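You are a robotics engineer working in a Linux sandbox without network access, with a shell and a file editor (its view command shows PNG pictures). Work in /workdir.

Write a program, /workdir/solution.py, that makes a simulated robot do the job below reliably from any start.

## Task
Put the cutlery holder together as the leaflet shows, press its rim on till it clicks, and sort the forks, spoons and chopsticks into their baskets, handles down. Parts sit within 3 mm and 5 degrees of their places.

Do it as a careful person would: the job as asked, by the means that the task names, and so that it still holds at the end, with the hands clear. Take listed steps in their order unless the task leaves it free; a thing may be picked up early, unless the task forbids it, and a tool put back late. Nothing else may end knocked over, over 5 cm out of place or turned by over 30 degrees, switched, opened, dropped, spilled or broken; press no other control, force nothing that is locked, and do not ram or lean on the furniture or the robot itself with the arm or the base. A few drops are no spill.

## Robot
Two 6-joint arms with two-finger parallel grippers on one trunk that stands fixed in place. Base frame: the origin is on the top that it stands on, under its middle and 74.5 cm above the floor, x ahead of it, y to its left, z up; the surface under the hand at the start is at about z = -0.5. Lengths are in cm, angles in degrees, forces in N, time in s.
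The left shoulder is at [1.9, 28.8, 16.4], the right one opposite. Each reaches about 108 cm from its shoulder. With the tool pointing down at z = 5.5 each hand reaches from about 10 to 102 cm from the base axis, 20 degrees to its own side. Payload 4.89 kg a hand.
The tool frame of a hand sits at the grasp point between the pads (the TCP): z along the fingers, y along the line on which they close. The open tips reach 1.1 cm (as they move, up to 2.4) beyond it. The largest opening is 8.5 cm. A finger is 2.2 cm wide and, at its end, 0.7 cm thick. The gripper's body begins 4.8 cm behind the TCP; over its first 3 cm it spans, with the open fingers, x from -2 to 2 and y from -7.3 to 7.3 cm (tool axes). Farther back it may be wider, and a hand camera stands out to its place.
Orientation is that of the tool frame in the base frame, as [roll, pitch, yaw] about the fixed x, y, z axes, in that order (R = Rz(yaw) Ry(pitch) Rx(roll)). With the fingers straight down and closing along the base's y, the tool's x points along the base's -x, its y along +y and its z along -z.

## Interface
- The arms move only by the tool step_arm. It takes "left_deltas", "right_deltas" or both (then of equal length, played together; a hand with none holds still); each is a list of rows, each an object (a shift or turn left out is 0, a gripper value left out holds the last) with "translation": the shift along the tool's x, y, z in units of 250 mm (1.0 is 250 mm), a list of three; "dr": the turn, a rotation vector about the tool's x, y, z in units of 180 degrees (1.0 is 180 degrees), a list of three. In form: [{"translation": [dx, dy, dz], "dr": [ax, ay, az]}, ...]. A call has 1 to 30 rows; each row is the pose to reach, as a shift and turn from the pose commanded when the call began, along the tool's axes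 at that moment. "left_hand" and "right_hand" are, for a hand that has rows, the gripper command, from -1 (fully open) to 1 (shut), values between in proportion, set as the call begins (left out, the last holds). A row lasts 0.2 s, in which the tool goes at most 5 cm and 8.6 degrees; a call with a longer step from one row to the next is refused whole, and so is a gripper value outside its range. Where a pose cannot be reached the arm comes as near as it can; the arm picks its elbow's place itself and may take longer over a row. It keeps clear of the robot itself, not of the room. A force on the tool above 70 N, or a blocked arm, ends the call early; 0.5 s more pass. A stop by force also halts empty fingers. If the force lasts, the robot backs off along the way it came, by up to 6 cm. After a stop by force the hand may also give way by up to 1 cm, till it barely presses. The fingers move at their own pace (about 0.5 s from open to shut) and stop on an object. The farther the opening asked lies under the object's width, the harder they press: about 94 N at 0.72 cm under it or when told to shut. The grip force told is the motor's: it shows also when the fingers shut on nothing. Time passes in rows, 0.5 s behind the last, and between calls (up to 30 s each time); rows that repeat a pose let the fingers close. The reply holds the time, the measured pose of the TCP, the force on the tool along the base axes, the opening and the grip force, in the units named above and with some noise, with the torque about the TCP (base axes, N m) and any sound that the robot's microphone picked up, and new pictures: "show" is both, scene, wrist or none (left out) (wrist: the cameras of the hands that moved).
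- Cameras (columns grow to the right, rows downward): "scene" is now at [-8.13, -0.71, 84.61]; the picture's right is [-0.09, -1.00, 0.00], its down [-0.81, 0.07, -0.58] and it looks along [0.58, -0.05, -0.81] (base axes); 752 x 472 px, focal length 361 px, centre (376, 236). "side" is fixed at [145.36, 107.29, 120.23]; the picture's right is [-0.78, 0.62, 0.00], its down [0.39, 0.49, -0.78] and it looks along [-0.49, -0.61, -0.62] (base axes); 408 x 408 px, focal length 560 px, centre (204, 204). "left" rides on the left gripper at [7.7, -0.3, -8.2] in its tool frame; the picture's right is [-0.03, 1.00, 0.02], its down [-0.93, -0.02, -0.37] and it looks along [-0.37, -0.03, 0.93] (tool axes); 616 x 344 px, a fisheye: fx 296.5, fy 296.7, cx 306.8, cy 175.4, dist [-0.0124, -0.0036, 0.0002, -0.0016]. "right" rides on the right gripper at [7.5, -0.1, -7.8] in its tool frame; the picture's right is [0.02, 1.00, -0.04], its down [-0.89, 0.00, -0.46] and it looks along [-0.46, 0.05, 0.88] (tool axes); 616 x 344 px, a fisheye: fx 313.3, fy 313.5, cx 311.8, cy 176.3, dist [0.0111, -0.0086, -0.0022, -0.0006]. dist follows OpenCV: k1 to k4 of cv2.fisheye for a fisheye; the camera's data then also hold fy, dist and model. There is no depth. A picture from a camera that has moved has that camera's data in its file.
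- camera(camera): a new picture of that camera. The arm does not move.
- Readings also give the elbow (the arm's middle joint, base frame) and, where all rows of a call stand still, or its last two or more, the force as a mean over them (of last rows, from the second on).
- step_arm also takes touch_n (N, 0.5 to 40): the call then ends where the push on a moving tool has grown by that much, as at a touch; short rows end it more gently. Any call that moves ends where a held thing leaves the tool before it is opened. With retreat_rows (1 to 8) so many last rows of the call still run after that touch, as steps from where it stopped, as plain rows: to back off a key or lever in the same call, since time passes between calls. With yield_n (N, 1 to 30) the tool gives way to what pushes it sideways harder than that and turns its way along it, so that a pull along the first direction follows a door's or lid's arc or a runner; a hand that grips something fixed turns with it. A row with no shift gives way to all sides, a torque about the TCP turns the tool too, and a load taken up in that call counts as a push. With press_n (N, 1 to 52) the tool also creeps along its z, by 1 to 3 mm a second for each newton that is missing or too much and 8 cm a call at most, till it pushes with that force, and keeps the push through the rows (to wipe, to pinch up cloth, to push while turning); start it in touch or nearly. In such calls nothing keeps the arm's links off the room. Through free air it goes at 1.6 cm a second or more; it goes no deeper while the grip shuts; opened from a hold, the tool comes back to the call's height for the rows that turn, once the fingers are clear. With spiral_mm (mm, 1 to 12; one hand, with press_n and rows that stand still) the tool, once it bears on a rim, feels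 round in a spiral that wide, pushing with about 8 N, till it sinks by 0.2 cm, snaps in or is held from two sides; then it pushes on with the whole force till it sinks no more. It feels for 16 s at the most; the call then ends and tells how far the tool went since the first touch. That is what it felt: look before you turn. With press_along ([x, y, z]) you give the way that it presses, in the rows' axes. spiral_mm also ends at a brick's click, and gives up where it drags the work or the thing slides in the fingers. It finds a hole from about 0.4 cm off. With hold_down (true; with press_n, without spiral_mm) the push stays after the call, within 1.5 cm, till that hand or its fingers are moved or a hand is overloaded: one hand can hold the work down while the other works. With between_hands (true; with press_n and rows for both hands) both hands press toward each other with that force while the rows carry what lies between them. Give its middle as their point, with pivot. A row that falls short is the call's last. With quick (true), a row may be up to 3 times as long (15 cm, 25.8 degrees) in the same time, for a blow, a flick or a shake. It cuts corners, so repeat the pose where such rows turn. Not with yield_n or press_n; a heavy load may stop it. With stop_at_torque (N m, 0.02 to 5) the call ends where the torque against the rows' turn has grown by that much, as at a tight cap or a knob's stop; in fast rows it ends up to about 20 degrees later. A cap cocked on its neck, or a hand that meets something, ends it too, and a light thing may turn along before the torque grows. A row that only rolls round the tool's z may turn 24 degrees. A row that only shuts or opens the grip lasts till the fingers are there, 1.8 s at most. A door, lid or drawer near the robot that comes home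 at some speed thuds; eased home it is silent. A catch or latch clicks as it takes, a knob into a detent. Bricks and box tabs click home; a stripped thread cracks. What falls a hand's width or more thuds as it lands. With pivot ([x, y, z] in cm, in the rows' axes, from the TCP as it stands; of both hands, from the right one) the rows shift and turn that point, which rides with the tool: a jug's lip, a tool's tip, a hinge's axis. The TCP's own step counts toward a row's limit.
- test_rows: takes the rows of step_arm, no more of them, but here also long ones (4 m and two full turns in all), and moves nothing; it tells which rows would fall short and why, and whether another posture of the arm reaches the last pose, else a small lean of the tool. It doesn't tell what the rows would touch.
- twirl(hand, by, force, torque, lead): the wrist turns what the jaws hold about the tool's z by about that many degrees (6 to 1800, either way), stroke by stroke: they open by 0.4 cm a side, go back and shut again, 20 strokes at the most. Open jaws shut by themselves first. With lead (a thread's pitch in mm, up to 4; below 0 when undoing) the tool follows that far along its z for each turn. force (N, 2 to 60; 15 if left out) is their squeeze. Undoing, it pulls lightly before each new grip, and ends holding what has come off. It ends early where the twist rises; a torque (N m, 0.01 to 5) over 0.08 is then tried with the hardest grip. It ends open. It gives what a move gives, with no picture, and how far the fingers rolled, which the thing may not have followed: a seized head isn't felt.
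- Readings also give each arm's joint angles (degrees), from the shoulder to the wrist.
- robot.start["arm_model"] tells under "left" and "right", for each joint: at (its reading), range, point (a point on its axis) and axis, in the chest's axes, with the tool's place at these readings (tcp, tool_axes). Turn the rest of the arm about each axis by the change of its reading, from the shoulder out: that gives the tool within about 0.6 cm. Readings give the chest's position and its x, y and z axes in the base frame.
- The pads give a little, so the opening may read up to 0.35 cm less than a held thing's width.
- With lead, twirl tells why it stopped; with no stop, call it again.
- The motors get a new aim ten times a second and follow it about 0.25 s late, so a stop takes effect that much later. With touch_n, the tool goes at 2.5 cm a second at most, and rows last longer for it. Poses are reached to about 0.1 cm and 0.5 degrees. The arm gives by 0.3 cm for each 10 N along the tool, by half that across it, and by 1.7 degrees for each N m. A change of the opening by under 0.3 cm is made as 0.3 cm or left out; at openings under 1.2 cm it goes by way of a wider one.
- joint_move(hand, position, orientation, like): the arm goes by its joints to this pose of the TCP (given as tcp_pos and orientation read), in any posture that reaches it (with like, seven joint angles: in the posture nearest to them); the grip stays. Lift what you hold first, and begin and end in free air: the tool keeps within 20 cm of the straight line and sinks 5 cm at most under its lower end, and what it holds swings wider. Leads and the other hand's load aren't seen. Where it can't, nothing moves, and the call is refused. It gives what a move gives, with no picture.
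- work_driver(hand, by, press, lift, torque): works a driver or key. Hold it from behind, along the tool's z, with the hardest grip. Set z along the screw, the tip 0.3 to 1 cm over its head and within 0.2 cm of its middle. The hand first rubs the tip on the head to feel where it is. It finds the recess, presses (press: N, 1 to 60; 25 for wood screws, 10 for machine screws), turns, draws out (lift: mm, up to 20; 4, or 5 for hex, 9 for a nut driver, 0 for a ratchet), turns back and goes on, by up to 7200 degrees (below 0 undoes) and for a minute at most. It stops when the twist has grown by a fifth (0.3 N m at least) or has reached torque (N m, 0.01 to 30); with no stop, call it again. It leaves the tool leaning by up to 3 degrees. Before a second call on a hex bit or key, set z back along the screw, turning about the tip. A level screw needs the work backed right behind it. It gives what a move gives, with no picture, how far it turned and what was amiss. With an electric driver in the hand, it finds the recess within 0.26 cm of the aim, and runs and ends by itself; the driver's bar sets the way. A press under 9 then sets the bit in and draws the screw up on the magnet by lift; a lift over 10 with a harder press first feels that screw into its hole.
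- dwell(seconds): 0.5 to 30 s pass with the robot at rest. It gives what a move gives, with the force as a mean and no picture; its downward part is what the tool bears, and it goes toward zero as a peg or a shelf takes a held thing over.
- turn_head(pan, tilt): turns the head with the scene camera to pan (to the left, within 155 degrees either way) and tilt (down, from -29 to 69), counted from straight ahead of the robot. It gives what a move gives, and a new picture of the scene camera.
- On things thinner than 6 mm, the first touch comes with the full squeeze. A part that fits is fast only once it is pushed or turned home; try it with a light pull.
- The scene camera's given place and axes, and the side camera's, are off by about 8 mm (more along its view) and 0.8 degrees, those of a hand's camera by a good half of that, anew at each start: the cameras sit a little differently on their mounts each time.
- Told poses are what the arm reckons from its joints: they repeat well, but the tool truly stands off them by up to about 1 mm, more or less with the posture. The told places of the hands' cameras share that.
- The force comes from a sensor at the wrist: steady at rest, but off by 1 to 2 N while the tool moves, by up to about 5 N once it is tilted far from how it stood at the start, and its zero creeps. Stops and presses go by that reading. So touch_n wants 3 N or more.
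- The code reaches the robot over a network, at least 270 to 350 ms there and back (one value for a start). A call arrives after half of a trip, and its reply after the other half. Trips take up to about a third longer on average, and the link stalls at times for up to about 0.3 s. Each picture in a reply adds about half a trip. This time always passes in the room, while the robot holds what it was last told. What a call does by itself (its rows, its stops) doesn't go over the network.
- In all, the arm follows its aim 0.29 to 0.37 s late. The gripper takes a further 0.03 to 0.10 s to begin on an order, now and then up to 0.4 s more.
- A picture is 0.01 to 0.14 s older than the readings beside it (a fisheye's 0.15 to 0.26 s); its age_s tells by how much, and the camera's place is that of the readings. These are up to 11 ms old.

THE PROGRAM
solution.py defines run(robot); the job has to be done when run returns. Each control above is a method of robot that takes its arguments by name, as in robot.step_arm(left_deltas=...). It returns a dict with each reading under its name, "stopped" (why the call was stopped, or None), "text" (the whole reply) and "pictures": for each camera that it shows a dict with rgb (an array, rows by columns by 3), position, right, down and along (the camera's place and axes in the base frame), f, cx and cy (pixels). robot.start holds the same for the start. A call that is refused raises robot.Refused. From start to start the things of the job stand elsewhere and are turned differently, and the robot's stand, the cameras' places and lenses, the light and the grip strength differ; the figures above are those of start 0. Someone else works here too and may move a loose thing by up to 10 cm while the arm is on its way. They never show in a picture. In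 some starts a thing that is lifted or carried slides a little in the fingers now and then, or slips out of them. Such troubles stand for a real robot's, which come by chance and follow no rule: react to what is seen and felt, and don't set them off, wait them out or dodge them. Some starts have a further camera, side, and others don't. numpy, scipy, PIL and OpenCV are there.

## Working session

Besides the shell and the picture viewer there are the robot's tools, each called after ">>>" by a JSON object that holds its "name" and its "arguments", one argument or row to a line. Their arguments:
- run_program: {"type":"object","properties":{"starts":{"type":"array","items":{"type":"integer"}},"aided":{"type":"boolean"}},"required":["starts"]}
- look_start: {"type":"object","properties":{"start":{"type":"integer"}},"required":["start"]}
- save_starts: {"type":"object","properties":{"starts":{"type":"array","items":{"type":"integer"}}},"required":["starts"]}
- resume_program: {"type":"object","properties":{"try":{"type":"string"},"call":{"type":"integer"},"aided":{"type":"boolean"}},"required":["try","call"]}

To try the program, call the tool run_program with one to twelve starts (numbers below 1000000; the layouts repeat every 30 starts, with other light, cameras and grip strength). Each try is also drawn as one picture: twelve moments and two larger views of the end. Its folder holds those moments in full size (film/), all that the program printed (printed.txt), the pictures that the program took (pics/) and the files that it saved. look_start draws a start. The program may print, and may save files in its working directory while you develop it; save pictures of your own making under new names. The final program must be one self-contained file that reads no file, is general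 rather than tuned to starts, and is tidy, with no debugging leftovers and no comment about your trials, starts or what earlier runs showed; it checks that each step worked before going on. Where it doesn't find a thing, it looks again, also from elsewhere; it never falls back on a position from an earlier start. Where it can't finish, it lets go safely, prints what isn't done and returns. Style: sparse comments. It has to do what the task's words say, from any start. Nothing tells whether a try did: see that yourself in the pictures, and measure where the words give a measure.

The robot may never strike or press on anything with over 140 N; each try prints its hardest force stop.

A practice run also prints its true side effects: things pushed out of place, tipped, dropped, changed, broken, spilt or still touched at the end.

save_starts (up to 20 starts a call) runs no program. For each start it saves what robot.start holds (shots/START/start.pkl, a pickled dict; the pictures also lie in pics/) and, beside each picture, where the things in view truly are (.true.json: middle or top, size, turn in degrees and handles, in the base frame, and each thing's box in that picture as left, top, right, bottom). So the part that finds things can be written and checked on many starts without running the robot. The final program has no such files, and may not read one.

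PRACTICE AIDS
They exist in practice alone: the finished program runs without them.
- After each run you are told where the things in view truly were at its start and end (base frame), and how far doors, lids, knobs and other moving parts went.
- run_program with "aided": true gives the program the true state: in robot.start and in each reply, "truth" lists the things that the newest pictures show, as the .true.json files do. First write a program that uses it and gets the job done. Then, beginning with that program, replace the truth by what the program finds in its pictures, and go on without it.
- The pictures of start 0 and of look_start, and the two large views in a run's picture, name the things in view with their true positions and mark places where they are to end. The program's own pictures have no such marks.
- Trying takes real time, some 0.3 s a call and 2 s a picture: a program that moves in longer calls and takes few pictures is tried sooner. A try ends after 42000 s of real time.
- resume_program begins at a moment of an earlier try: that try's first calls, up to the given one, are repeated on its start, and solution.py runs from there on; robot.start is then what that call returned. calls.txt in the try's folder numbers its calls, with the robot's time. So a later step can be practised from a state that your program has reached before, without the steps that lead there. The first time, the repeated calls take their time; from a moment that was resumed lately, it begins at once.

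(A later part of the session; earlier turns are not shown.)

```bash
cd /workdir && cat src/25_search.py src/30_things.py
```

```text
def level_grid(half_x, half_y, cell):
    x, y = (np.arange(-round(half / cell), round(half / cell) + 1) * cell for half in (half_x, half_y))
    return np.stack(np.broadcast_arrays(x[:, None], y[None], 0.0), -1)


class Stencil:
    """Seeks a footprint in pictures as seen from straight above, at the footprint's level."""

    def __init__(self, footprint, level, feature, yaws, halo=0.8, cell=0.25):
        self.level, self.feature, self.yaws, self.cell = level, feature, yaws, cell
        x, y, _ = level_grid(16, 16, 0.1).transpose(2, 0, 1)
        inside = footprint(x, y)
        around = (cv2.distanceTransform(np.uint8(~inside), cv2.DIST_L2, 5) < halo * 10) & ~inside
        self.radius = np.hypot(x, y)[around].max()
        sector = np.round(np.arctan2(y / y[around].max(), x / x[around].max()) * 2 / np.pi) % 4
        parts = [(inside, around)] + [(inside & (sector == k), around & (sector == k)) for k in range(4)]
        self.whole, *self.parts = [cv2.GaussianBlur(np.float32(a / a.sum() - b / b.sum()), (0, 0), 4 * cell) * (10 * cell) ** 2
                                   for a, b in parts]

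    def guesses(self, views, centre, half, count):
        """The likeliest poses round a point of the surface, each with its score."""
        points = level_grid(half[0] + self.radius + 1, half[1] + self.radius + 1, self.cell) + centre + [0, 0, self.level]
        plan, cover = np.zeros((2, *points.shape[:2]), np.float32)
        for view in views:
            seen = cv2.resize(np.float32(view.sees(points[::3, ::3])), plan.shape[::-1]) > 0.9
            weight = seen * (40 / np.linalg.norm(points - view.eye, axis=-1)) ** 6
            rgb = view.sample(view.project(points), cv2.GaussianBlur(view.rgb, (0, 0), 0.6)).clip(0) + 4
            plan += weight * self.feature(rgb)
            cover += weight
        plan /= cover + 1e-9
        grid = level_grid(self.radius, self.radius, self.cell)

        def turned(kernel, yaw):
            return cv2.remap(kernel, np.float32(apply(turn(z=-yaw), grid)[..., 1::-1] * 10 + 160), None, cv2.INTER_LINEAR)

        best, best_yaw = np.full(plan.shape, -9, np.float32), np.zeros(plan.shape)
        for yaw in self.yaws:
            score = cv2.filter2D(plan, -1, turned(self.whole, yaw))
            best_yaw[score > best] = yaw
            best = np.maximum(best, score)
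        peaks = (best == cv2.dilate(best, np.ones((7, 7)))) & (abs(points - centre)[..., :2] <= half).all(-1)
        found, r = [], len(grid) // 2
        for i, j in np.argwhere(peaks)[np.argsort(-best[peaks])[:60]]:
            scores = [(plan[i - r:i + r + 1, j - r:j + r + 1] * turned(part, best_yaw[i, j])).sum() for part in self.parts]
            found.append((flat(*points[i, j, :2], centre[2], best_yaw[i, j]), (best[i, j] + min(scores)) / 2))
        return sorted(found, key=lambda guess: -guess[1])[:count]


# ---------------------------------------------------------------- things

MAT = 0.8
TRAY_FLOOR, TRAY_WALL = 0.6, 1.5
SLEEVE_HEIGHT, BASKET_HEIGHT, TAB_HEIGHT, RIM_HEIGHT = 8.4, 8.3, 10.4, 1.3
RIM_SEAT, SLOT_FLOOR = 7.8, 0.4
HOLDER_HEIGHT = TRAY_FLOOR + RIM_SEAT + RIM_HEIGHT
PITCH = 7.72
WINDOW = (2.875, 3.45)
SLOT_X, SLOT_Y = 1.45, 1.8
SEATS = [shift(0, y, TRAY_FLOOR) for y in (-PITCH, 0, PITCH)]
SLOTS = [(x, y) for x in (-SLOT_X, SLOT_X) for y in (-SLOT_Y, SLOT_Y)]


def not_wood(rgb):
    return -((rgb[..., 0] - rgb[..., 2]) / rgb.sum(-1)).clip(-0.08, 0.3) * 4


def saturation(rgb):
    return (np.ptp(rgb, axis=-1) / (rgb.max(-1) + 10) / 0.45).clip(0, 1)


SHEET = shift(z=0.3) @ turn(y=-30)
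SHEET_HALF, SHEET_HEIGHT = 21.0, 29.7


def sheet_edges(step):
    up, slant = (0, 0, 1), SHEET[:3, 2]
    low, high = (apply(SHEET, [[0, -SHEET_HALF, h], [0, SHEET_HALF, h]]) for h in (0, SHEET_HEIGHT))
    return (edge(*low, up, -slant, 3) + edge(*high, up, slant, 3)
            + edge(low[0], high[0], up, (0, -1, 0), step) + edge(low[1], high[1], up, (0, 1, 0), step))


LEAFLET = Shape(sheet_edges(2), pale_on_dark,
                [Box((-0.4, -SHEET_HALF, 0), (0, SHEET_HALF, SHEET_HEIGHT), SHEET), 
                 Box((0, -14, 0), (2, 14, 22), shift(-18.5) @ turn(y=9))])
LEAFLET_FOOT = Box((-19.5, -SHEET_HALF, 0), (0, SHEET_HALF, 3))
LEAFLET_FROM_ABOVE = Shape(sheet_edges(6) + frame_edges(9.75, SHEET_HALF, 0.3, at=(-9.75, 0)), any_step, [],
                           hiding=[Box((-0.4, 0.5 - SHEET_HALF, 0.5), (-0.2, SHEET_HALF - 0.5, SHEET_HEIGHT - 0.5), SHEET)])


def rim_edges():
    pieces = frame_edges(3.81, 12.1, RIM_HEIGHT, trim=1) + frame_edges(3.81, 12.1, 0, -1, trim=1)
    for y in (-PITCH, 0, PITCH):
        pieces += frame_edges(*WINDOW, RIM_HEIGHT, 1, -1, (0, y), 0.5) + frame_edges(*WINDOW, 0.8, -1, -1, (0, y), 0.5)
    return pieces


def sleeve_edges():
    pieces = frame_edges(3.27, 11.63, SLEEVE_HEIGHT, trim=0.5)
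    for y in (-PITCH / 2, PITCH / 2):
        pieces += edge((-2.8, y, SLEEVE_HEIGHT - 0.3), (2.8, y, SLEEVE_HEIGHT - 0.3), (0, 0, 1), (0, 1, 0))
    return pieces


def basket_shape(funnel):
    pieces = frame_edges(3, 3.6, BASKET_HEIGHT) + post_edges(3, 3.6, 0.5, BASKET_HEIGHT)
    pieces += frame_edges(0.2, 2.15, TAB_HEIGHT, trim=0.05) + post_edges(0.2, 2.15, BASKET_HEIGHT, TAB_HEIGHT)
    for slot in SLOTS:
        pieces += frame_edges(*funnel, BASKET_HEIGHT, 1, -1, slot)
    tab = Box((-0.2, -2.15, BASKET_HEIGHT), (0.2, 2.15, TAB_HEIGHT))
    return Shape(pieces, any_step, [Box((-3, -3.6, 0), (3, 3.6, BASKET_HEIGHT)), tab], hiding=[tab])


def ladder(outer, window):
    """The footprint of a frame with three windows."""
    return lambda x, y: (abs(x) < outer[0]) & (abs(y) < outer[1]) & (
        (abs(x) > window[0]) | (np.minimum(abs(y), abs(abs(y) - PITCH)) > window[1]))


def standing_out(feature, size, most):
    """The feature as far as it stands out from its surroundings in thin strokes."""
    return lambda rgb: cv2.morphologyEx(feature(rgb), cv2.MORPH_TOPHAT, np.ones((size, size))).clip(0, most) / most


def colour_excess(rgb, channel):
    others = np.delete(rgb, channel, -1)
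    return rgb[..., channel] - 0.7 * others.max(-1) - 0.45 * others.min(-1)


class Thing:
    def __init__(self, name, shape, pose, kind=None, placed=False):
        self.name, self.shape, self.pose, self.kind, self.placed = name, shape, pose, kind, placed

    @property
    def place(self):
        return self.pose[:3, 3]

    def on_either_face(self, fit):
        """Tries a way of fitting with each face up, and keeps the face that fits clearly better."""
        fits = {self.shape: fit(self.shape)}
        if fits[self.shape][1] < 0.8:
            fits.update({face: fit(face) for face in self.kind.faces if face is not self.shape})
        self.shape = max(fits, key=lambda face: max(fits[face][1], 0.45) + 0.06 * (face is self.shape))
        return fits[self.shape]


class Kind:
    """A sort of loose thing, and how to find it."""
    slack, head_start = LEVEL, 0.0
    second_thoughts = [shift(x, y) for x in (-0.6, 0, 0.6) for y in (-0.6, 0, 0.6)]

    def __init__(self, name, shape, stencil, count=1):
        self.name, self.shape, self.stencil, self.count = name, shape, stencil, count
        self.faces, self.seated_shape = [shape], shape.on_any_ground()

    def variants(self, guess):
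        return [guess]

    def fit(self, shape, views, pose, reaches=(8, 5, 3, 2)):
        return refine(shape, views, pose, self.slack, reaches)

    def refit(self, shape, views, pose):
        """The best fit near a pose that is about right."""
        fits = [self.fit(shape, views, pose, reaches) for reaches in ((4, 3, 2), (8, 5, 3, 2), (14, 9, 5, 3, 2))]
        if best_fit(fits)[1] < 0.75:
            fits += [self.fit(shape, views, pose @ change, (6, 4, 3, 2)) for change in self.second_thoughts]
        return best_fit(fits, self.head_start)

    def sits_at(self, views, pose):
        slack = (0.1, 0.1, 0.05, 0.2, 0.2, 0.5)
        score = max(refine(self.seated_shape, views, pose, slack, reaches)[1] for reaches in ((3, 2), (5, 3, 2)))
        note('sits', self.name, '%.2f' % score)
        return score > 0.57

    def find(self, views, centre, half):
        """Things that may be of this kind, with their scores."""
        for guess, score in self.stencil.guesses(views, centre, half, 2 * self.count + 6):
            if score > 0.03:
                near = nearest_views(views, self.shape, guess)
                pose, score = best_fit(self.fit(self.shape, near, T) for T in self.variants(guess))
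                thing = Thing(self.name, self.shape, pose, self)
                if 0.4 < score < 0.65:
                    thing.pose, score = thing.on_either_face(lambda face: self.refit(face, near, pose))
                yield thing, score


class Basket(Kind):
    slack = (3, 3, 0.7, 15, 15, 20)

    def __init__(self, name, channel, funnel):
        def top(x, y):
            return (abs(x) < 3) & (abs(y) < 3.6) & ((abs(abs(x) - SLOT_X) > funnel[0]) | (abs(abs(y) - SLOT_Y) > funnel[1]))

        def colour(rgb):
            return (colour_excess(rgb, channel) / (cv2.dilate(rgb[..., channel], np.ones((9, 9))) + 10)).clip(0) * 3

        super().__init__(name, basket_shape(funnel), Stencil(top, BASKET_HEIGHT - 0.3, colour, range(-90, 90, 10)))
        self.channel = channel
        self.seated_shape.edges = self.shape.edges[(abs(self.shape.edges[:, 0, :2]) < (2.9, 3.5)).all(1)]

    def variants(self, guess):
        leans = ((0, 0), (9, 0), (-9, 0), (0, 9), (0, -9))
        return [guess @ twist([0, 0, BASKET_HEIGHT, x, y, 0]) @ flat(0, 0, -BASKET_HEIGHT, yaw) for yaw in (0, 90) for x, y in leans]

    def fit(self, shape, views, pose, reaches=(8, 5, 3, 2)):
        pose, score = super().fit(shape, views, pose, reaches)
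        return pose, score * self.has_colour(views, pose)

    def tint(self, rgb):
        return tone(rgb) @ (1.5 * np.eye(3)[self.channel] - 0.5)

    def has_colour(self, views, pose):
        spots = apply(pose, [(x, y, BASKET_HEIGHT) for x in (-2.6, -1.5, 1.5, 2.6) for y in (-3.2, 0, 3.2)])
        rgb = np.concatenate([view.sample(view.project(spots))[view.sees(spots)] for view in views])
        return len(rgb) > 0 and np.median(colour_excess(rgb, self.channel) / (rgb.max(-1) + 5)) > 0.12

    def sits_at(self, views, pose):
        return super().sits_at(views, pose) and self.has_colour(views, pose)

    def is_filled(self, view, pose, slot):
        """Whether something that is not of the basket's colour rises from this slot."""
        image, channels = cv2.GaussianBlur(view.rgb, (0, 0), 0.7), [self.channel, int(self.channel == 0)]
        top, mouth = (view.sample(view.project(apply(pose @ shift(z=BASKET_HEIGHT), points)), image)[..., channels].T
                      for points in (level_grid(2.5, 3, 0.5), level_grid(0.5, 0.8, 0.1) + (*slot, 0.7)))
        foreign = mouth[1] - mouth[0] * np.median(top[1] / (top[0] + 1))
        note('filled', '%.2f' % (np.percentile(foreign, 90) / np.percentile(top[0], 75)))
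        return np.percentile(foreign, 90) > 0.05 * np.percentile(top[0], 75)


class Holder(Kind):
    """All parts together. The two edges of a bar of the rim look alike, so the colours beside them count too."""
    head_start = 0.06
    second_thoughts = [shift(x, y) for x in (-0.9, 0, 0.9) for y in (-0.9, 0, 0.9)]

    def __init__(self, rim, baskets):
        def windows(x, y):
            return (abs(x) < WINDOW[0]) & (np.minimum(abs(y), abs(abs(y) - PITCH)) < WINDOW[1])

        members = [(rim.shape, shift(z=TRAY_FLOOR + RIM_SEAT))] + [(basket.seated_shape, seat) for basket, seat in zip(baskets, SEATS)]
        super().__init__("holder", Assembly(members), Stencil(windows, HOLDER_HEIGHT - 0.3, saturation, range(-24, 25)))
        sills = np.array([frame_edges(*WINDOW, HOLDER_HEIGHT, 1, -1, seat[:2, 3], 0.4) for seat in SEATS])
        middle, inward = sills[:, :, :2].mean(2), sills[:, :, 3]
        self.probes = np.array([middle - 0.35 * inward, middle + 0.35 * inward, middle + 0.35 * inward - (0, 0, 0.8)])
        self.baskets, self.sides = baskets, inward @ (1, 2, 0)

    def fit(self, shape, views, pose, reaches=(5, 3, 2)):
        pose, score = super().fit(shape, views, pose, reaches)
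        probes, hits, seen = apply(pose, self.probes), np.zeros(self.sides.shape), np.zeros(self.sides.shape)
        for view in views:
            rgb = view.sample(view.project(probes))
            bar, *inside = np.stack([basket.tint(rgb[:, k]) for k, basket in enumerate(self.baskets)], 1)
            shown = view.sees(probes).all(0)
            hits += shown * ((np.maximum(*inside) - bar - 0.1) / 0.15).clip(0, 1)
            seen += shown
        framing = min((hits[self.sides == k].sum() + 1) / (seen[self.sides == k].sum() + 2) for k in np.unique(self.sides))
        return pose, np.sqrt(score * framing)


class Piece(Kind):
    slack = (3, 3, 0.3, 0, 2, 15)
    second_thoughts = [flat(x, 0, z, yaw) for x in (-0.6, 0, 0.6) for z in (-MAT, 0, MAT) for yaw in (0, 180)]

    def __init__(self, name, shape, feature, level, turn_range):
        def outline(x, y):
            return abs(y) < np.interp(x, shape.spine[:, 0], shape.half, 0, 0)

        super().__init__(name, shape, Stencil(outline, level, feature, turn_range, 0.7), 4)
        if not shape.square:
            self.faces.append(shape.turned_over())
        x, y = (0.3, 0.3) if shape.square else (0.5, 1.2)
        self.seated_shape = Shape([], None, [Box((-x, -y, 0), (x, y, SLOT_FLOOR + np.ptp(shape.spine[:, 0])))])

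    def variants(self, guess):
        return [guess @ flat(x, 0, 0, yaw) for x in (-2, -1, 0, 1, 2) for yaw in (0, 180)]


TRAY = Kind("tray", Shape(frame_edges(4.1, 12.4, TRAY_WALL, trim=1) + frame_edges(4.06, 12.4, 0, -1, trim=1), black_on_wood,
                          [Box((-4.1, -12.4, 0), (4.1, 12.4, TRAY_WALL))], outline=True),
            Stencil(lambda x, y: (abs(x) < 4.2) & (abs(y) < 12.4), 1.2, not_wood, range(-24, 25, 2), 1.1, 0.4))
RIM = Kind("rim", Shape(rim_edges(), black_on_wood, [Box((-3.81, -12.1, 0), (3.81, 12.1, RIM_HEIGHT))], outline=True),
           Stencil(ladder((3.85, 12.15), (2.85, 3.4)), 1.0, not_wood, range(-90, 90, 3)))
SLEEVE = Kind("sleeve", Shape(sleeve_edges(), bright_line, [Box((-3.4, -11.7, 0), (3.4, 11.7, SLEEVE_HEIGHT))]),
              Stencil(ladder((3.55, 11.9), (3.0, 3.55)), SLEEVE_HEIGHT, standing_out(steeliness, 5, 0.4), range(-90, 90, 2)))
GREEN_BASKET = Basket("green basket", 1, (0.88, 0.88))
BLUE_BASKET = Basket("blue basket", 2, (0.97, 1.24))
RED_BASKET = Basket("red basket", 0, (0.97, 1.24))
CHOPSTICK = Piece("chopstick", Rod([(-10.5, 0.33, 1.05, 0), (10.5, 0.17, 1.05, 0)], None, red_on_plain),
                  standing_out(redness, 7, 0.5), 1.05, range(-90, 90, 2))
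SPOON = Piece("spoon", Rod([(-7.87, 0.4, 0.33, 0), (-7.4, 0.62, 0.3, 0), (-6.2, 0.67, 0.38, 0), (-3, 0.56, 0.73, 0),
                            (0, 0.4, 1.12, 0), (2.2, 0.43, 1.09, 0), (3, 1.05, 1.05, 0.4), (4, 1.55, 1.1, 0.85),
                            (5.1, 1.7, 1.12, 1), (6.2, 1.55, 1.17, 0.85), (7.2, 1.02, 1.2, 0.45), (7.83, 0.35, 1.2, 0)],
                           0.1, pale_on_dark), standing_out(paleness, 17, 0.7), 0.9, range(-180, 180, 4))
FORK = Piece("fork", Rod([(-8.25, 0.4, 0.33, 0), (-7.7, 0.64, 0.3, 0), (-6.5, 0.67, 0.37, 0), (-3, 0.56, 0.75, 0),
                          (0, 0.41, 1.11, 0), (1.8, 0.41, 0.91, 0), (3, 1.02, 0.52, 0), (4.2, 1.28, 0.33, 0),
                          (6, 1.2, 0.37, 0), (8.19, 1.02, 1.15, 0)],
                         0.1, pale_on_dark), standing_out(paleness, 17, 0.7), 0.6, range(-180, 180, 4))
BASKETS, PIECES = (GREEN_BASKET, BLUE_BASKET, RED_BASKET), (CHOPSTICK, SPOON, FORK)
KINDS = (SLEEVE, *BASKETS, RIM, *PIECES)
HOLDER = Holder(RIM, BASKETS)
```

```bash
cd /workdir && cat src/40_arm.py
```

```text
# ---------------------------------------------------------------- arms

class Trouble(Exception):
    """A step did not work."""


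DOWN = turn(y=180)
WIDEST = 8.5
TUCKS = (0, -8, -16, -24, -32)
UPPER_ARM, FOREARM, WRIST_OFFSET, WRIST_LINK, HAND = 42.5, 39.2, 13.4, 10.0, 24.21


def pointing(position, yaw, tilt=0.0):
    return flat(*position, yaw) @ turn(y=-tilt) @ DOWN


def tip_reach(width):
    """How far the finger tips lie beyond the TCP at this opening."""
    return np.sqrt(5.7 ** 2 - (width / 2 - 0.55) ** 2) - 3.27


def finger_boxes(width):
    tip = tip_reach(width)
    finger = [Box((-1.3, width / 2 - 0.1, tip - 4), (1.3, width / 2 + 1.5, tip + 0.2)),
              Box((-2.1, 0, -9), (2.1, max(6.5, width / 2 + 3.3), tip - 6)),
              Box((-2.1, width / 2, tip - 6), (2.1, width / 2 + 3.6, tip - 3.6))]
    return finger + [box.at(turn(z=180)) for box in finger]


def hand_spheres(width):
    y, tip = width / 2, tip_reach(width)
    finger = [(x, y + 0.35, tip - z, 0.35) for x in (-0.78, 0, 0.78) for z in (0.33, 1.0)]
    finger += [(x, y + 0.65, tip - z, 0.65) for x in (-0.5, 0.5) for z in (1.35, 2.3, 3.2)]
    finger += [(x, y + 0.9, tip - 4.7, 1.0) for x in (-1, 1)]
    finger += [(0, y + 2.2, tip - 4.6, 1.3), (0, 0.65 * y + 4.0, tip / 2 - 5.7, 1.5), (0, 0.3 * y + 5.4, -7.3 - 0.3 * y, 1.7),
               (0, 0.3 * y + 1.4, -5.2, 2.2), (0, 2.8, -8, 2.6)]
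    body = [(0, 0, z, 4.6) for z in (-12.5, -16, -20, -24, -27)] + [(8.1, 0, -10.1, 2.7), (5.2, 0, -11.6, 1.5), (-4, 0, -10, 3)]
    return np.vstack([finger, np.array(finger) * [1, -1, 1, 1], body])


def came_off(reply):
    return "left the tool" in (reply["stopped"] or "")


class Linkage:
    """The arm's geometry. Its angles are heading, lean, elbow, wrist pitch, wrist side angle and roll."""

    def __init__(self, base):
        self.base, self.inward = np.array(base, float), -np.sign(base[1])

    @staticmethod
    def plane(heading):
        c, s = np.cos(heading), np.sin(heading)
        return np.stack([c, s, 0 * c], -1), np.stack([-s, c, 0 * c], -1)

    def angles(self, poses):
        x, z = poses[:, :3, 0], poses[:, :3, 2]
        wrist = poses[:, :3, 3] - HAND * z - self.base
        with np.errstate(invalid="ignore"):
            heading = np.arctan2(wrist[:, 1], wrist[:, 0])
            heading -= self.inward * np.arcsin(WRIST_OFFSET / np.hypot(wrist[:, 0], wrist[:, 1]))
            ahead, left = self.plane(heading)
            link = unit(np.cross(z, left))
            root = wrist - WRIST_LINK * link
            out, up = (root * ahead).sum(-1), root[:, 2]
            elbow = np.arccos((out ** 2 + up ** 2 - UPPER_ARM ** 2 - FOREARM ** 2) / (2 * UPPER_ARM * FOREARM))
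        lean = np.arctan2(out, up) - np.arctan2(FOREARM * np.sin(elbow), UPPER_ARM + FOREARM * np.cos(elbow))
        pitch = np.arctan2(link[:, 2], (link * ahead).sum(-1))
        roll = np.arctan2((x * np.cross(link, z)).sum(-1), -(x * link).sum(-1))
        return np.degrees([heading, lean, elbow, pitch, np.arcsin((z * left).sum(-1).clip(-1, 1)), roll]).T

    @staticmethod
    def allows(angles, spare=0):
        heading, lean, elbow, pitch, side, roll = angles.T
        turns = np.array([heading, lean - 10, elbow - 87, lean + elbow + pitch - 103, side, roll]).T
        return (abs(turns) < np.subtract([120, 75, 69, 160, 70, 173], spare)).all(-1)

    def joints(self, angles):
        """Elbow, forearm's end, wrist's root, and the tool's pose."""
        heading, lean, bend, pitch, side, roll = np.radians(angles).T[:, :, None]
        ahead, left = self.plane(heading[:, 0])
        up = np.array([0.0, 0.0, 1.0])
        elbow = self.base + UPPER_ARM * (np.sin(lean) * ahead + np.cos(lean) * up)
        end = elbow + FOREARM * (np.sin(lean + bend) * ahead + np.cos(lean + bend) * up)
        root = end + self.inward * WRIST_OFFSET * left
        link = np.cos(pitch) * ahead + np.sin(pitch) * up
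        z = np.cos(side) * np.cross(left, link) + np.sin(side) * left
        x = np.sin(roll) * np.cross(link, z) - np.cos(roll) * link
        poses = np.tile(np.eye(4), (len(angles), 1, 1))
        poses[:, :3] = np.stack([x, np.cross(z, x), z, root + WRIST_LINK * link + HAND * z], -1)
        return elbow, end, root, poses

    def spheres(self, angles, carried):
        """Centres and radii that cover the links; `carried` are spheres in the tool's frame."""
        elbow, end, root, poses = self.joints(angles)
        inward = (root - end) / WRIST_OFFSET
        wrist = poses[:, :3, 3] - HAND * poses[:, :3, 2]
        links = [(self.base + 4 * inward, self.base + 15.5 * inward, 3, 7.0),
                 (self.base + 13.8 * inward, elbow + 13.8 * inward, 13, 6.0), (elbow + 2 * inward, elbow + 15 * inward, 3, 7.0),
                 (elbow, end, 10, 7.0), (end - 1.5 * inward, root, 5, 5.2),
                 (1.2 * root - 0.2 * wrist, wrist, 4, 5.2)]
        held = np.einsum("nij,sj->nsi", poses[:, :3, :3], carried[:, :3]) + poses[:, None, :3, 3]
        centres = np.concatenate([np.linspace(a, b, n, axis=1) for a, b, n, _ in links] + [held], 1)
        return centres, np.concatenate([np.full(n, r) for _, _, n, r in links] + [carried[:, 3]])

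    def sweep(self, a, b):
        """Poses on the way from one set of angles to another."""
        return self.joints(np.linspace(a, b, int(np.linalg.norm((b - a) * [0.7, 0.7, 0.5, 0.3, 0.3, 0.25])) + 2))[3]


class Arm:
    def __init__(self, cell, name):
        self.cell, self.name = cell, name
        start = cell.robot.start
        self.linkage = Linkage(np.add(start["chest position"], start["arm_model"][name]["point"][0]))
        self.lens = inv(self.pose) @ View(start["pictures"][name]).told
        self.mount = np.eye(4)
        self.rest, self.outward_limit = self.pose, 0
        self.load = self.hold = self.held_width = self.source = None

    def reading(self, key):
        return np.array(self.cell.readings[f"{self.name}_{key}"], float)

    @property
    def pose(self):
        T = shift(*self.reading("tcp_pos"))
        T[:3, :3] = Rotation.from_euler("xyz", self.reading("orientation"), degrees=True).as_matrix()
        return T

    @property
    def width(self):
        return float(self.reading("width"))

    @property
    def other(self):
        return next(arm for arm in self.cell.arms if arm is not self)

    def outfit(self):
        """Spheres round the hand and its load."""
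        points = apply(self.hold, self.load.shape.points()) if self.load else np.zeros((0, 3))
        return np.vstack([hand_spheres(self.width), np.c_[points, np.zeros(len(points))]])

    def clearance(self, poses, outfit=None, ignore=(), partner=None):
        """For each pose and obstacle the room between them; `partner` is a pose to assume for the other arm."""
        angles = self.linkage.angles(np.asarray(poses))
        centres, radii = self.linkage.spheres(np.nan_to_num(angles), self.outfit() if outfit is None else outfit)
        room = list((Boxes(self.cell.obstacles(ignore)).distances(centres) - radii).min(-1))
        own = np.linalg.norm(centres[:, :29:2, None] - centres[:, None, 38:], axis=-1) - radii[38:] - 4.5
        partner = self.other.pose if partner is None else partner
        points, sizes = self.other.linkage.spheres(self.other.linkage.angles(partner[None]), self.other.outfit())
        apart = (cdist(centres.reshape(-1, 3), points[0]) - sizes).min(1).reshape(len(angles), -1) - radii
        return np.where(self.linkage.allows(angles), [*room, own.min((1, 2)), apart.min(1) - 1.5], -99.0).T

    def room(self, ways, width, ignore=()):
        """The least room along each of these rows of poses, with the other arm at rest unless it holds something."""
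        ways = np.asarray(ways)
        room = np.full(len(ways), -99.0)
        angles = self.linkage.angles(ways.reshape(-1, 4, 4))
        ok = self.linkage.allows(angles, 3) & (-self.linkage.inward * angles[:, 0] < self.outward_limit)
        ok = ok.reshape(len(ways), -1).all(1)
        if ok.any():
            each = self.clearance(ways[ok].reshape(-1, 4, 4), hand_spheres(width), ignore, None if self.other.load else self.other.rest)
            room[ok] = each.reshape(ok.sum(), -1).min(1)
        return room

    def size_up(self):
        """Finds how far the arm can swing outward between the leaflet and the camera's post, and where it rests."""
        headings = np.arange(-21, 90, 3)
        angles = np.array([(-self.linkage.inward * heading, lean, 45, 0, 0, 0) for lean in TUCKS for heading in headings])
        centres, radii = self.linkage.spheres(angles, hand_spheres(0))
        room = (Boxes(self.cell.obstacles()).distances(centres) - radii).min((0, 2)).reshape(len(TUCKS), -1)
        self.outward_limit = headings[np.cumprod(room[:, 1:] > 0.3, axis=1).sum(1).max()] + 1
        comfort = room.clip(max=1.5) - abs(headings) / 20 - abs(np.add(TUCKS, 16))[:, None] / 40
        self.rest = self.linkage.joints(angles)[3][comfort.argmax()]

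    def effort(self, poses, start=None):
        angles = self.linkage.angles(np.array([self.pose if start is None else start, *poses]))
        effort = np.linalg.norm((angles[1:] - angles[0]) * [2, 2, 1.5, 1, 1, 0.7], axis=1)
        return np.where(self.linkage.allows(angles[1:]), effort, np.inf)

    def route(self, goal, margin):
        """A way to the goal that keeps clear of everything known, or None."""
        ends = np.array([self.pose, goal])
        first, last = self.linkage.angles(ends)
        outfit = self.outfit()
        room = self.clearance(ends, outfit)
        if room[1].min() < -0.5:
            return None
        needed = np.minimum(np.where(room > -99, room, margin).min(0) - 0.2, margin)
        detours = [[]]
        for lift in (3, 8, 14, 22):
            raised = ends.copy()
            raised[:, 2, 3] = ends[:, 2, 3].max() + lift
            above = self.linkage.angles(raised)
            detours += [above[:1], above[1:], above]
        for lean in TUCKS:
            for forearm in (105, 85):
                tucked = np.array([first, last])
                tucked[:, 1:3] = lean, forearm - lean
                detours += [tucked, [detours[6][0], *tucked, detours[6][1]]]
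        for spread in np.linspace(0.2, 1.5, 120):
            shares = np.sort(self.cell.random.random(2))[:, None]
            detours.append(first + shares * (last - first) + spread * self.cell.random.normal([0, -8, 0, 0, 0, 0], [15, 12, 12, 25, 20, 35], (2, 6)))
        for detour in detours:
            stops = np.array([first, *detour, last])
            if self.linkage.allows(stops[1:]).all():
                path = np.concatenate([self.linkage.sweep(a, b) for a, b in zip(stops, stops[1:])])
                if all((self.clearance(part, outfit) >= needed).all() for part in (path[1::6], path[1:])):
                    return path
        return None

    def step(self, poses, width=None, **options):
        back = inv(self.pose)
        options[f"{self.name}_deltas"] = [{"translation": (D[:3, 3] / 25).tolist(), "dr": (rotvec(D) / 180).tolist()}
                                          for D in back @ np.asarray(poses)]
        if width is not None:
            options[f"{self.name}_hand"] = float(np.clip(1 - 2 * width / WIDEST, -1, 1))
        reply = self.cell.call("step_arm", **options)
        if self.load and (self.width < self.held_width - 0.25 or came_off(reply)):
            note('LOST', self.load.name, self.width, ps(self.pose))
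            lost, self.load = self.load, None
            self.cell.things.remove(lost)
            raise Trouble(f"the {lost.name} slipped out of the fingers")
        return reply

    def follow(self, path, pace=4.2, **options):
        """Runs along a path at `pace` cm a row, easing in and out. False if something stopped it."""
        lengths = [max(d / pace, a / min(7.5, 1.5 + 1.5 * pace)) + 1e-6 for d, a in map(gap, path, path[1:])]
        times = np.r_[0, np.cumsum(lengths)]
        k = np.arange(int(times[-1]) + 3)
        speeds = np.minimum(1, np.minimum(k + 1, k[::-1] + 1) / 3)
        places = np.interp(np.cumsum(speeds) / speeds.sum() * times[-1], times, np.arange(len(path)))
        rows = [blend(path[int(p)], path[min(int(p) + 1, len(path) - 1)], p % 1) for p in places]
        for part in np.array_split(np.array(rows), (len(rows) + 22) // 23):
            reply = self.step(part, **options)
            if came_off(reply):
                reached = np.argmin([sum(gap(self.pose, row)) for row in part])
                reply = self.step([*part[reached:], part[-1]], **options)
            if reply["stopped"]:
                return False
            distance, angle = gap(self.pose, part[-1])
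            if distance > 0.7 or angle > 1.0:
                if distance > 3 or angle > 6:
                    raise Trouble(f"the {self.name} arm fell short")
                self.cell.call("dwell", seconds=0.5)
                self.step([part[-1]] * 2)
        return True

    def glide(self, goal, pace=2.0):
        if not self.follow(line(self.pose, goal), pace):
            raise Trouble(f"the {self.name} hand met something")

    def feel(self, goal, force=5.0, pace=0.5):
        """Moves straight toward the goal till it touches something. True if it did."""
        return not self.follow(line(self.pose, goal), pace, touch_n=force)

    def go(self, goal):
        for margin, pace in ((2.0, 4.2), (0.2, 2.0)):
            path = self.route(goal, margin)
            if path is not None:
                if not self.follow(path, pace):
                    raise Trouble(f"the {self.name} arm met something")
                return True
        return False

    def park(self):
        return gap(self.pose, self.rest)[0] < 1 or self.go(self.rest)

    def reach(self, goal):
        """Goes to the goal if there is a free way. The other arm makes room first."""
        if not self.other.load:
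            self.other.park()
        return self.go(goal)

    def rise(self, height, pace=2.5):
        self.glide(shift(z=height) @ self.pose, pace)

    def press(self, force, rows=5, **options):
        """Pushes straight down."""
        return self.step([self.pose] * rows, press_n=force, press_along=(-self.pose[2, :3]).tolist(), **options)

    def travel(self, goal):
        if not self.reach(goal):
            raise Trouble(f"the {self.name} arm has no free way")

    def grip(self, width):
        if abs(self.width - width) > 0.15:
            self.step([self.pose] * 3, width)
        return self.width

    def picture(self):
        blinds = [box.at(arm.pose) for arm in self.cell.arms for box in finger_boxes(arm.width)]
        return View(self.cell.call("camera", camera=self.name)["pictures"][self.name], self.mount, blinds + self.cell.screens)

    def aim(self, eye, target, roll):
        """The tool's pose that puts the target in the middle of a picture taken from the eye."""
        along = unit(np.subtract(target, eye))
        down = unit(np.cross(along, turn(z=roll)[:3, 1]) + 1e-6)
        camera = shift(*eye)
        camera[:3, :3] = Rotation.from_matrix(np.array([np.cross(down, along), down, along]).T).as_matrix()
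        return camera @ inv(self.lens)

    def look(self, target, offsets, rolls=range(-180, 180, 30), near=None):
        """A picture of the target from the first of these offsets that can be reached, or None."""
        for offset in offsets:
            poses = np.array([self.aim(np.add(target, offset), target, roll) for roll in rolls])
            poses = poses[self.room(poses[:, None], self.width) > 0.5]
            for pose in poses[np.argsort(self.effort(poses, near) + 150 * poses[:, 2, 2])[:2]]:
                if self.reach(pose):
                    return self.picture()
        return None
```

```bash
cd /workdir && cat src/50_cell.py src/55_grasps.py
```

```text
# ---------------------------------------------------------------- the work place

def cone(distance, slant, bearings):
    return [turn(z=bearing)[:3, :3] @ turn(y=slant)[:3, 2] * distance for bearing in bearings]


class Cell:
    """The robot, and what it knows about the things round it."""

    def __init__(self, robot):
        self.robot, self.readings = robot, dict(robot.start)
        self.random = np.random.default_rng(0)
        self.arms = [Arm(self, "left"), Arm(self, "right")]
        self.things, self.unknown, self.sounds = [], [], ""
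        self.tray = self.leaflet = self.crown = None

    def call(self, control, **arguments):
        try:
            reply = getattr(self.robot, control)(**arguments)
        except self.robot.Refused as refusal:
            raise Trouble(f"{control} was refused: {refusal}")
        self.readings.update(reply)
        self.sounds += str(reply.get("heard", ""))
        return reply

    @property
    def level(self):
        return self.tray.pose[2, 3]

    def obstacles(self, ignore=()):
        post, behind = Box((-12, -3.5, 0), (-4, 3.5, 95)), Box((-150, -150, -50), (-32, 150, 150))
        wall = Box((-150, -150, -50), (150, -82, 150), self.tray.pose)
        top = Box((-150, -150, -50), (150, 150, -MAT if "mat" in ignore else 0), self.tray.pose)
        away = [*ignore, *(arm.load for arm in self.arms)]
        boxes = [box.at(thing.pose) for thing in self.things if thing not in away for box in thing.shape.boxes]
        return [post, behind, wall, top, *self.unknown, *boxes]

    def set_leaflet(self, pose):
        self.leaflet.pose = pose
        for arm in self.arms:
            arm.size_up()

    def forget(self, kind, pose):
        self.things = [thing for thing in self.things if thing.kind is not kind or gap(thing.pose, pose)[0] > 2.5]

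    def settle(self, kind, pose):
        """Notes that a thing of this kind is in its place on the holder."""
        self.forget(kind, pose)
        self.things.append(Thing(kind.name, kind.seated_shape, pose, kind, placed=True))
        if kind in (SLEEVE, HOLDER):
            self.crown = self.things[-1]
        if kind is RIM:
            self.settle(HOLDER, self.tray.pose)

    @property
    def screens(self):
        return [] if self.crown is self.tray else [Box((-3.3, -11.7, 0), (3.3, 11.7, SLEEVE_HEIGHT), self.tray.pose)]

    def track_holder(self, views, part=None, least=0.0):
        """Follows the holder by this part, or else seeks its uppermost one. False if it does not show."""
        part, seek = part or self.crown, part is None
        pieces = [(thing.shape, thing.pose) for thing in self.things if thing.placed and thing.kind in PIECES]
        pieces += [(arm.load.shape, arm.pose @ arm.hold) for arm in self.arms if arm.load]
        views = [view.behind([box.at(pose) for shape, pose in pieces for box in shape.boxes]) for view in views]
        fits = [part.kind.refit(part.shape, views, part.pose)]
        if seek and fits[0][1] < 0.6:
            guesses = part.kind.stencil.guesses(views, part.place, (12, 12), 6)
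            fits += [part.kind.refit(part.shape, views, guess) for guess, _ in guesses]
        pose, score = best_fit(fits, 0.1)
        moved = displacement(TRAY.shape, part.pose, pose)
        note('holder', ps(inv(part.pose) @ pose), '%.2f' % score)
        if score < (0.48 if moved < 0.4 else 0.6):
            return False
        if moved > least:
            motion = pose @ inv(part.pose)
            for thing in self.things:
                if thing.placed:
                    thing.pose = motion @ thing.pose
        return True

    def get_bearings(self):
        """Finds the tray and the leaflet, and sets the hand cameras right."""
        self.overview()
        self.unknown = [Box((-16, -65, 0), (30, 65, 11.5), self.tray.pose),
                        Box((-2, -SHEET_HALF - 3, 0), (2, SHEET_HALF + 3, SHEET_HEIGHT), self.leaflet.pose @ SHEET)]
        first = max(self.arms, key=lambda arm: arm.linkage.inward * self.leaflet.pose[1, 3])
        self.set_leaflet(self.leaflet.pose)
        self.calibrate(first, touch=True)
        pose = self.measure_leaflet(first)
        self.unknown.pop()
        self.set_leaflet(pose)
        views = self.survey(first)
        self.calibrate(first.other, touch=False)
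        self.take_stock(views + self.survey(first.other), KINDS)
        self.unknown.pop()

    def survey(self, arm, turn_by=0):
        side, views = -arm.linkage.inward, []
        arm.grip(WIDEST)
        for x, y, height in ((4, 6, 42), (9, 31, 34), (-7, 36, 40)):
            offsets = cone(height, 20, [turn_by * side]) if turn_by else []
            offsets += cone(height, 10, [180]) + cone(height, 25, [-90 * side, 180]) + cone(height + 5, 40, [-90 * side, -135 * side])
            views.append(arm.look(apply(self.tray.pose, (x, side * y, 0)), offsets))
        return [view for view in views if view]

    def look_again(self, turn_by):
        self.unknown.append(Box((-16, -65, 0), (30, 65, 11.5), self.tray.pose))
        try:
            views = [view for arm in self.arms for view in self.survey(arm, turn_by)]
        finally:
            self.unknown.pop()
        self.track_holder(nearest_views(views, TRAY.shape, shift(z=10) @ self.tray.pose, 2), least=0.5)
        self.take_stock(views, [kind for kind in KINDS if self.wanted(kind)])

    def wanted(self, kind):
        return kind.count - sum(thing.kind is kind and thing.placed for thing in self.things)

    def loose(self, *kinds):
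        return [thing for thing in self.things if thing.kind in kinds and not thing.placed]

    def take_stock(self, views, kinds, centre=None, half=(32, 62)):
        """Replaces what is known of these kinds of things, within an area, by what the views show."""
        centre = np.r_[self.tray.place[:2] if centre is None else centre[:2], self.level]
        gone = [thing for thing in self.loose(*kinds) if (abs(thing.place - centre)[:2] < half).all()]
        self.things = [thing for thing in self.things if thing not in gone]
        found = [find for kind in kinds for find in kind.find(views, centre, half)]
        for thing, score in sorted(found, key=lambda find: -find[1]):
            rivals = self.loose(SPOON, FORK) if thing.kind in (SPOON, FORK) else self.loose(thing.kind)
            taken = any((abs(apply(inv(rival.pose), thing.place)[:2]) < (12, 0.6)).all() for rival in rivals)
            if score > 0.56 and not taken and len(self.loose(thing.kind)) < self.wanted(thing.kind):
                self.things.append(thing)

    def overview(self):
        for arm in self.arms if self.tray else ():
            arm.park()
        view = View(self.call("camera", camera="scene")["pictures"]["scene"])
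        for pan in (0, 15, -15, None):
            guess, score = best_fit(TRAY.stencil.guesses([view], np.array([50, 0, 0.3]), (22, 32), 1))
            if score > 0.25:
                tray = refine(TRAY.shape, [view], guess, reaches=(4, 3, 2))[0]
                leaflet, score = best_fit(refine(LEAFLET_FROM_ABOVE, [view], tray @ shift(-16.5, y, -MAT), (5, 5, 1, 0, 0, 10), (10, 6, 4, 3))
                                          for y in range(-15, 16, 3))
                if score > 0.2:
                    leaflet[2, 3] = tray[2, 3] - MAT
                    self.tray, self.leaflet = Thing("tray", TRAY.shape, tray, TRAY, placed=True), Thing("leaflet", LEAFLET, leaflet)
                    self.things, self.crown = [self.tray, self.leaflet], self.tray
                    return
            if pan is not None:
                view = View(self.call("turn_head", pan=pan, tilt=58)["pictures"]["scene"])
        raise Trouble("the tray and the leaflet were not found")

    def calibrate(self, arm, touch):
        """Finds how the camera sits on the hand, from pictures of the tray taken all round."""
        side, yaw = -arm.linkage.inward, yaw_of(self.tray.pose)
        views = []
        for x, y, z, swing, tilt in ((-4, 0, 25, 0, 0), (-2, 5, 22, 70, 0), (-1, -3, 16, 110, -20), (-3, 0, 16, 155, 0),
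                                     (2, 3, 17, 150, 30), (0, 6, 16, 90, 30), (-1, 0, 15, 20, 25), (-2, 0, 15, 0, 0)):
            pose = pointing(apply(self.tray.pose, (x, side * y, z)), yaw - side * swing, tilt)
            if arm.reach(pose):
                views.append(arm.picture())
        if len(views) < 4:
            raise Trouble(f"the {arm.name} camera cannot get round the tray")
        if touch:
            self.tray.pose = best_fit(TRAY.stencil.guesses(views[:1], self.tray.pose[:3, 3], (6, 6), 1) + [(self.tray.pose, 0.1)])[0]
            self.fit_mount(arm, views, 0.5)
            self.tray.pose[2, 3] = self.touch_tray(arm) - TRAY_FLOOR
        if self.fit_mount(arm, views, 0.0) < 0.5:
            raise Trouble(f"the {arm.name} camera's pictures of the tray do not agree")

    def fit_mount(self, arm, views, height_slack):
        start, x = self.tray.pose, np.zeros(10)
        slack = np.array([0.5, 0.5, 1.0, 0.6, 0.6, 0.6, 2, 2, height_slack, 5])

        def arrange(x):
            arm.mount, self.tray.pose = twist((x * slack)[:6]), start @ flat(*(x * slack)[6:])
            for view in views:
                view.pose = view.told @ arm.mount

        def residuals(x):
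            arrange(x)
            return np.concatenate([misses(view, self.tray.pose, f) * weights(f) for view, f in zip(views, found)] + [0.3 * x])

        for reach in (16, 12, 8, 4, 3, 2):
            arrange(x)
            found = [TRAY.shape.match(view, self.tray.pose, reach) for view in views]
            x = least_squares(residuals, x, loss="cauchy", f_scale=0.3 * reach).x
        arrange(x)
        return agreement(TRAY.shape, views, self.tray.pose)

    def touch_tray(self, arm):
        """The height of the tray's floor, by touch."""
        floor = pointing(apply(self.tray.pose, (0, 0, TRAY_FLOOR + tip_reach(0))), yaw_of(self.tray.pose))
        arm.travel(shift(z=13) @ floor)
        arm.grip(0)
        height = None
        if not arm.feel(shift(z=1.2) @ floor, 6) and arm.feel(shift(z=-1.2) @ floor, 4, 0.15):
            height = arm.pose[2, 3] - tip_reach(0)
        arm.glide(shift(z=13) @ floor, 3)
        arm.grip(WIDEST)
        if height is None:
            raise Trouble("the tray's floor is not where it was seen")
        return height

    def measure_leaflet(self, arm):
        views, side = [], -arm.linkage.inward
        for bearings in ((0, 15, 30), (40, 25, -20), (-15, 55)):
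            middle = apply(self.leaflet.pose @ SHEET, (0, 0, 14))
            view = arm.look(middle, cone(42, 42, side * np.array(bearings)), (-120, -90, -60, 60, 90, 120, 150, -150))
            views += [view] if view else []
            if len(views) > 1:
                start = flat(*self.leaflet.pose[:2, 3], self.level - MAT, yaw_of(self.leaflet.pose))
                pose, score = best_fit(refine(LEAFLET, views, start @ shift(x, y), reaches=(16, 10, 5, 3))
                                       for x in (-2, 0, 2) for y in (-6, -3, 0, 3, 6))
                if score > 0.3:
                    return pose
        raise Trouble("the leaflet's place is not clear")


# ---------------------------------------------------------------- grasps

class Grasp:
    """The tool's pose on a thing. One that is not `final` serves only to set the thing down elsewhere."""

    def __init__(self, point, yaw, tilt, width, opening, cost=0.0, final=True):
        corner = np.copysign(1.1, tilt)
        self.pose = (flat(*point, yaw) @ shift(corner * (abs(tilt) / 45 - 1)) @ pointing((0, 0, 0), 0, tilt)
                     @ shift(-corner, 0, -tip_reach(width)))
        self.point, self.width, self.opening, self.cost, self.final = point, width, opening, cost, final

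    def slim(self):
        """The same, opened just enough to let go."""
        grasp = copy.copy(self)
        grasp.opening, grasp.cost = min(self.width + 0.8, WIDEST), 0.0
        return grasp


def sleeve_grasps():
    return [Grasp((0, 0, SLEEVE_HEIGHT - 2.5), yaw, tilt, 6.8, WIDEST, abs(tilt) / 20)
            for yaw in (90, -90) for tilt in (0, 20, -20, 40, -40)]


def basket_grasps():
    tilts = (0, 20, -20, 35, -35, 50, -50, 62, -62)
    return ([Grasp((0, 0, BASKET_HEIGHT + 0.3), yaw, tilt, 0.4, 3.0, abs(tilt) / 20) for yaw in (90, -90) for tilt in tilts]
            + [Grasp((0, 0, BASKET_HEIGHT - 2.8), yaw, tilt, 7.2, WIDEST, 2 + abs(tilt) / 20, False) for yaw in (0, 180) for tilt in tilts])


def rim_grasps():
    return [Grasp((x, y, 0.72), yaw, 0, 0.8, 3.0) for x in (-1.5, 1.5) for y in (-PITCH / 2, PITCH / 2) for yaw in (0, 180)]


def piece_grasps(rod, places):
    """The final ones point toward the handle's end, so that the hand leans down when the piece is upright."""
    grasps = []
    for cost, x in enumerate(places):
        for opening, extra in ((2.6, cost), (1.7, cost + 1.5)):
            for yaw, ahead in ((180, 1), (0, -1)):
                for tilt in (-55, -45, -35, -25, -12, 0, 12, 25, 35, 45):
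                    final = tilt * ahead >= 25 and x - rod.spine[0, 0] > 8.5
                    grasps.append(Grasp((x, 0, 0.15), yaw, tilt, rod.width(x), opening, extra + abs(tilt) / 40, final))
    return grasps


GRASPS = {SLEEVE: sleeve_grasps(), GREEN_BASKET: basket_grasps(), BLUE_BASKET: basket_grasps(), RED_BASKET: basket_grasps(),
          RIM: rim_grasps(), CHOPSTICK: piece_grasps(CHOPSTICK.shape, (0.9, -1.8, 3.5)),
          SPOON: piece_grasps(SPOON.shape, (0.9, -3.5)), FORK: piece_grasps(FORK.shape, (0.6, -3.5))}
LEAFLET_GRASPS = [Grasp((-0.1, y, SHEET_HEIGHT - 3), yaw, tilt, 0.2, 5.0, abs(y) / 4 + abs(tilt) / 30)
                  for y in (0, 3, -3) for yaw in (90, -90) for tilt in (0, 20, -20, 35, -35, 50, -50)]
```

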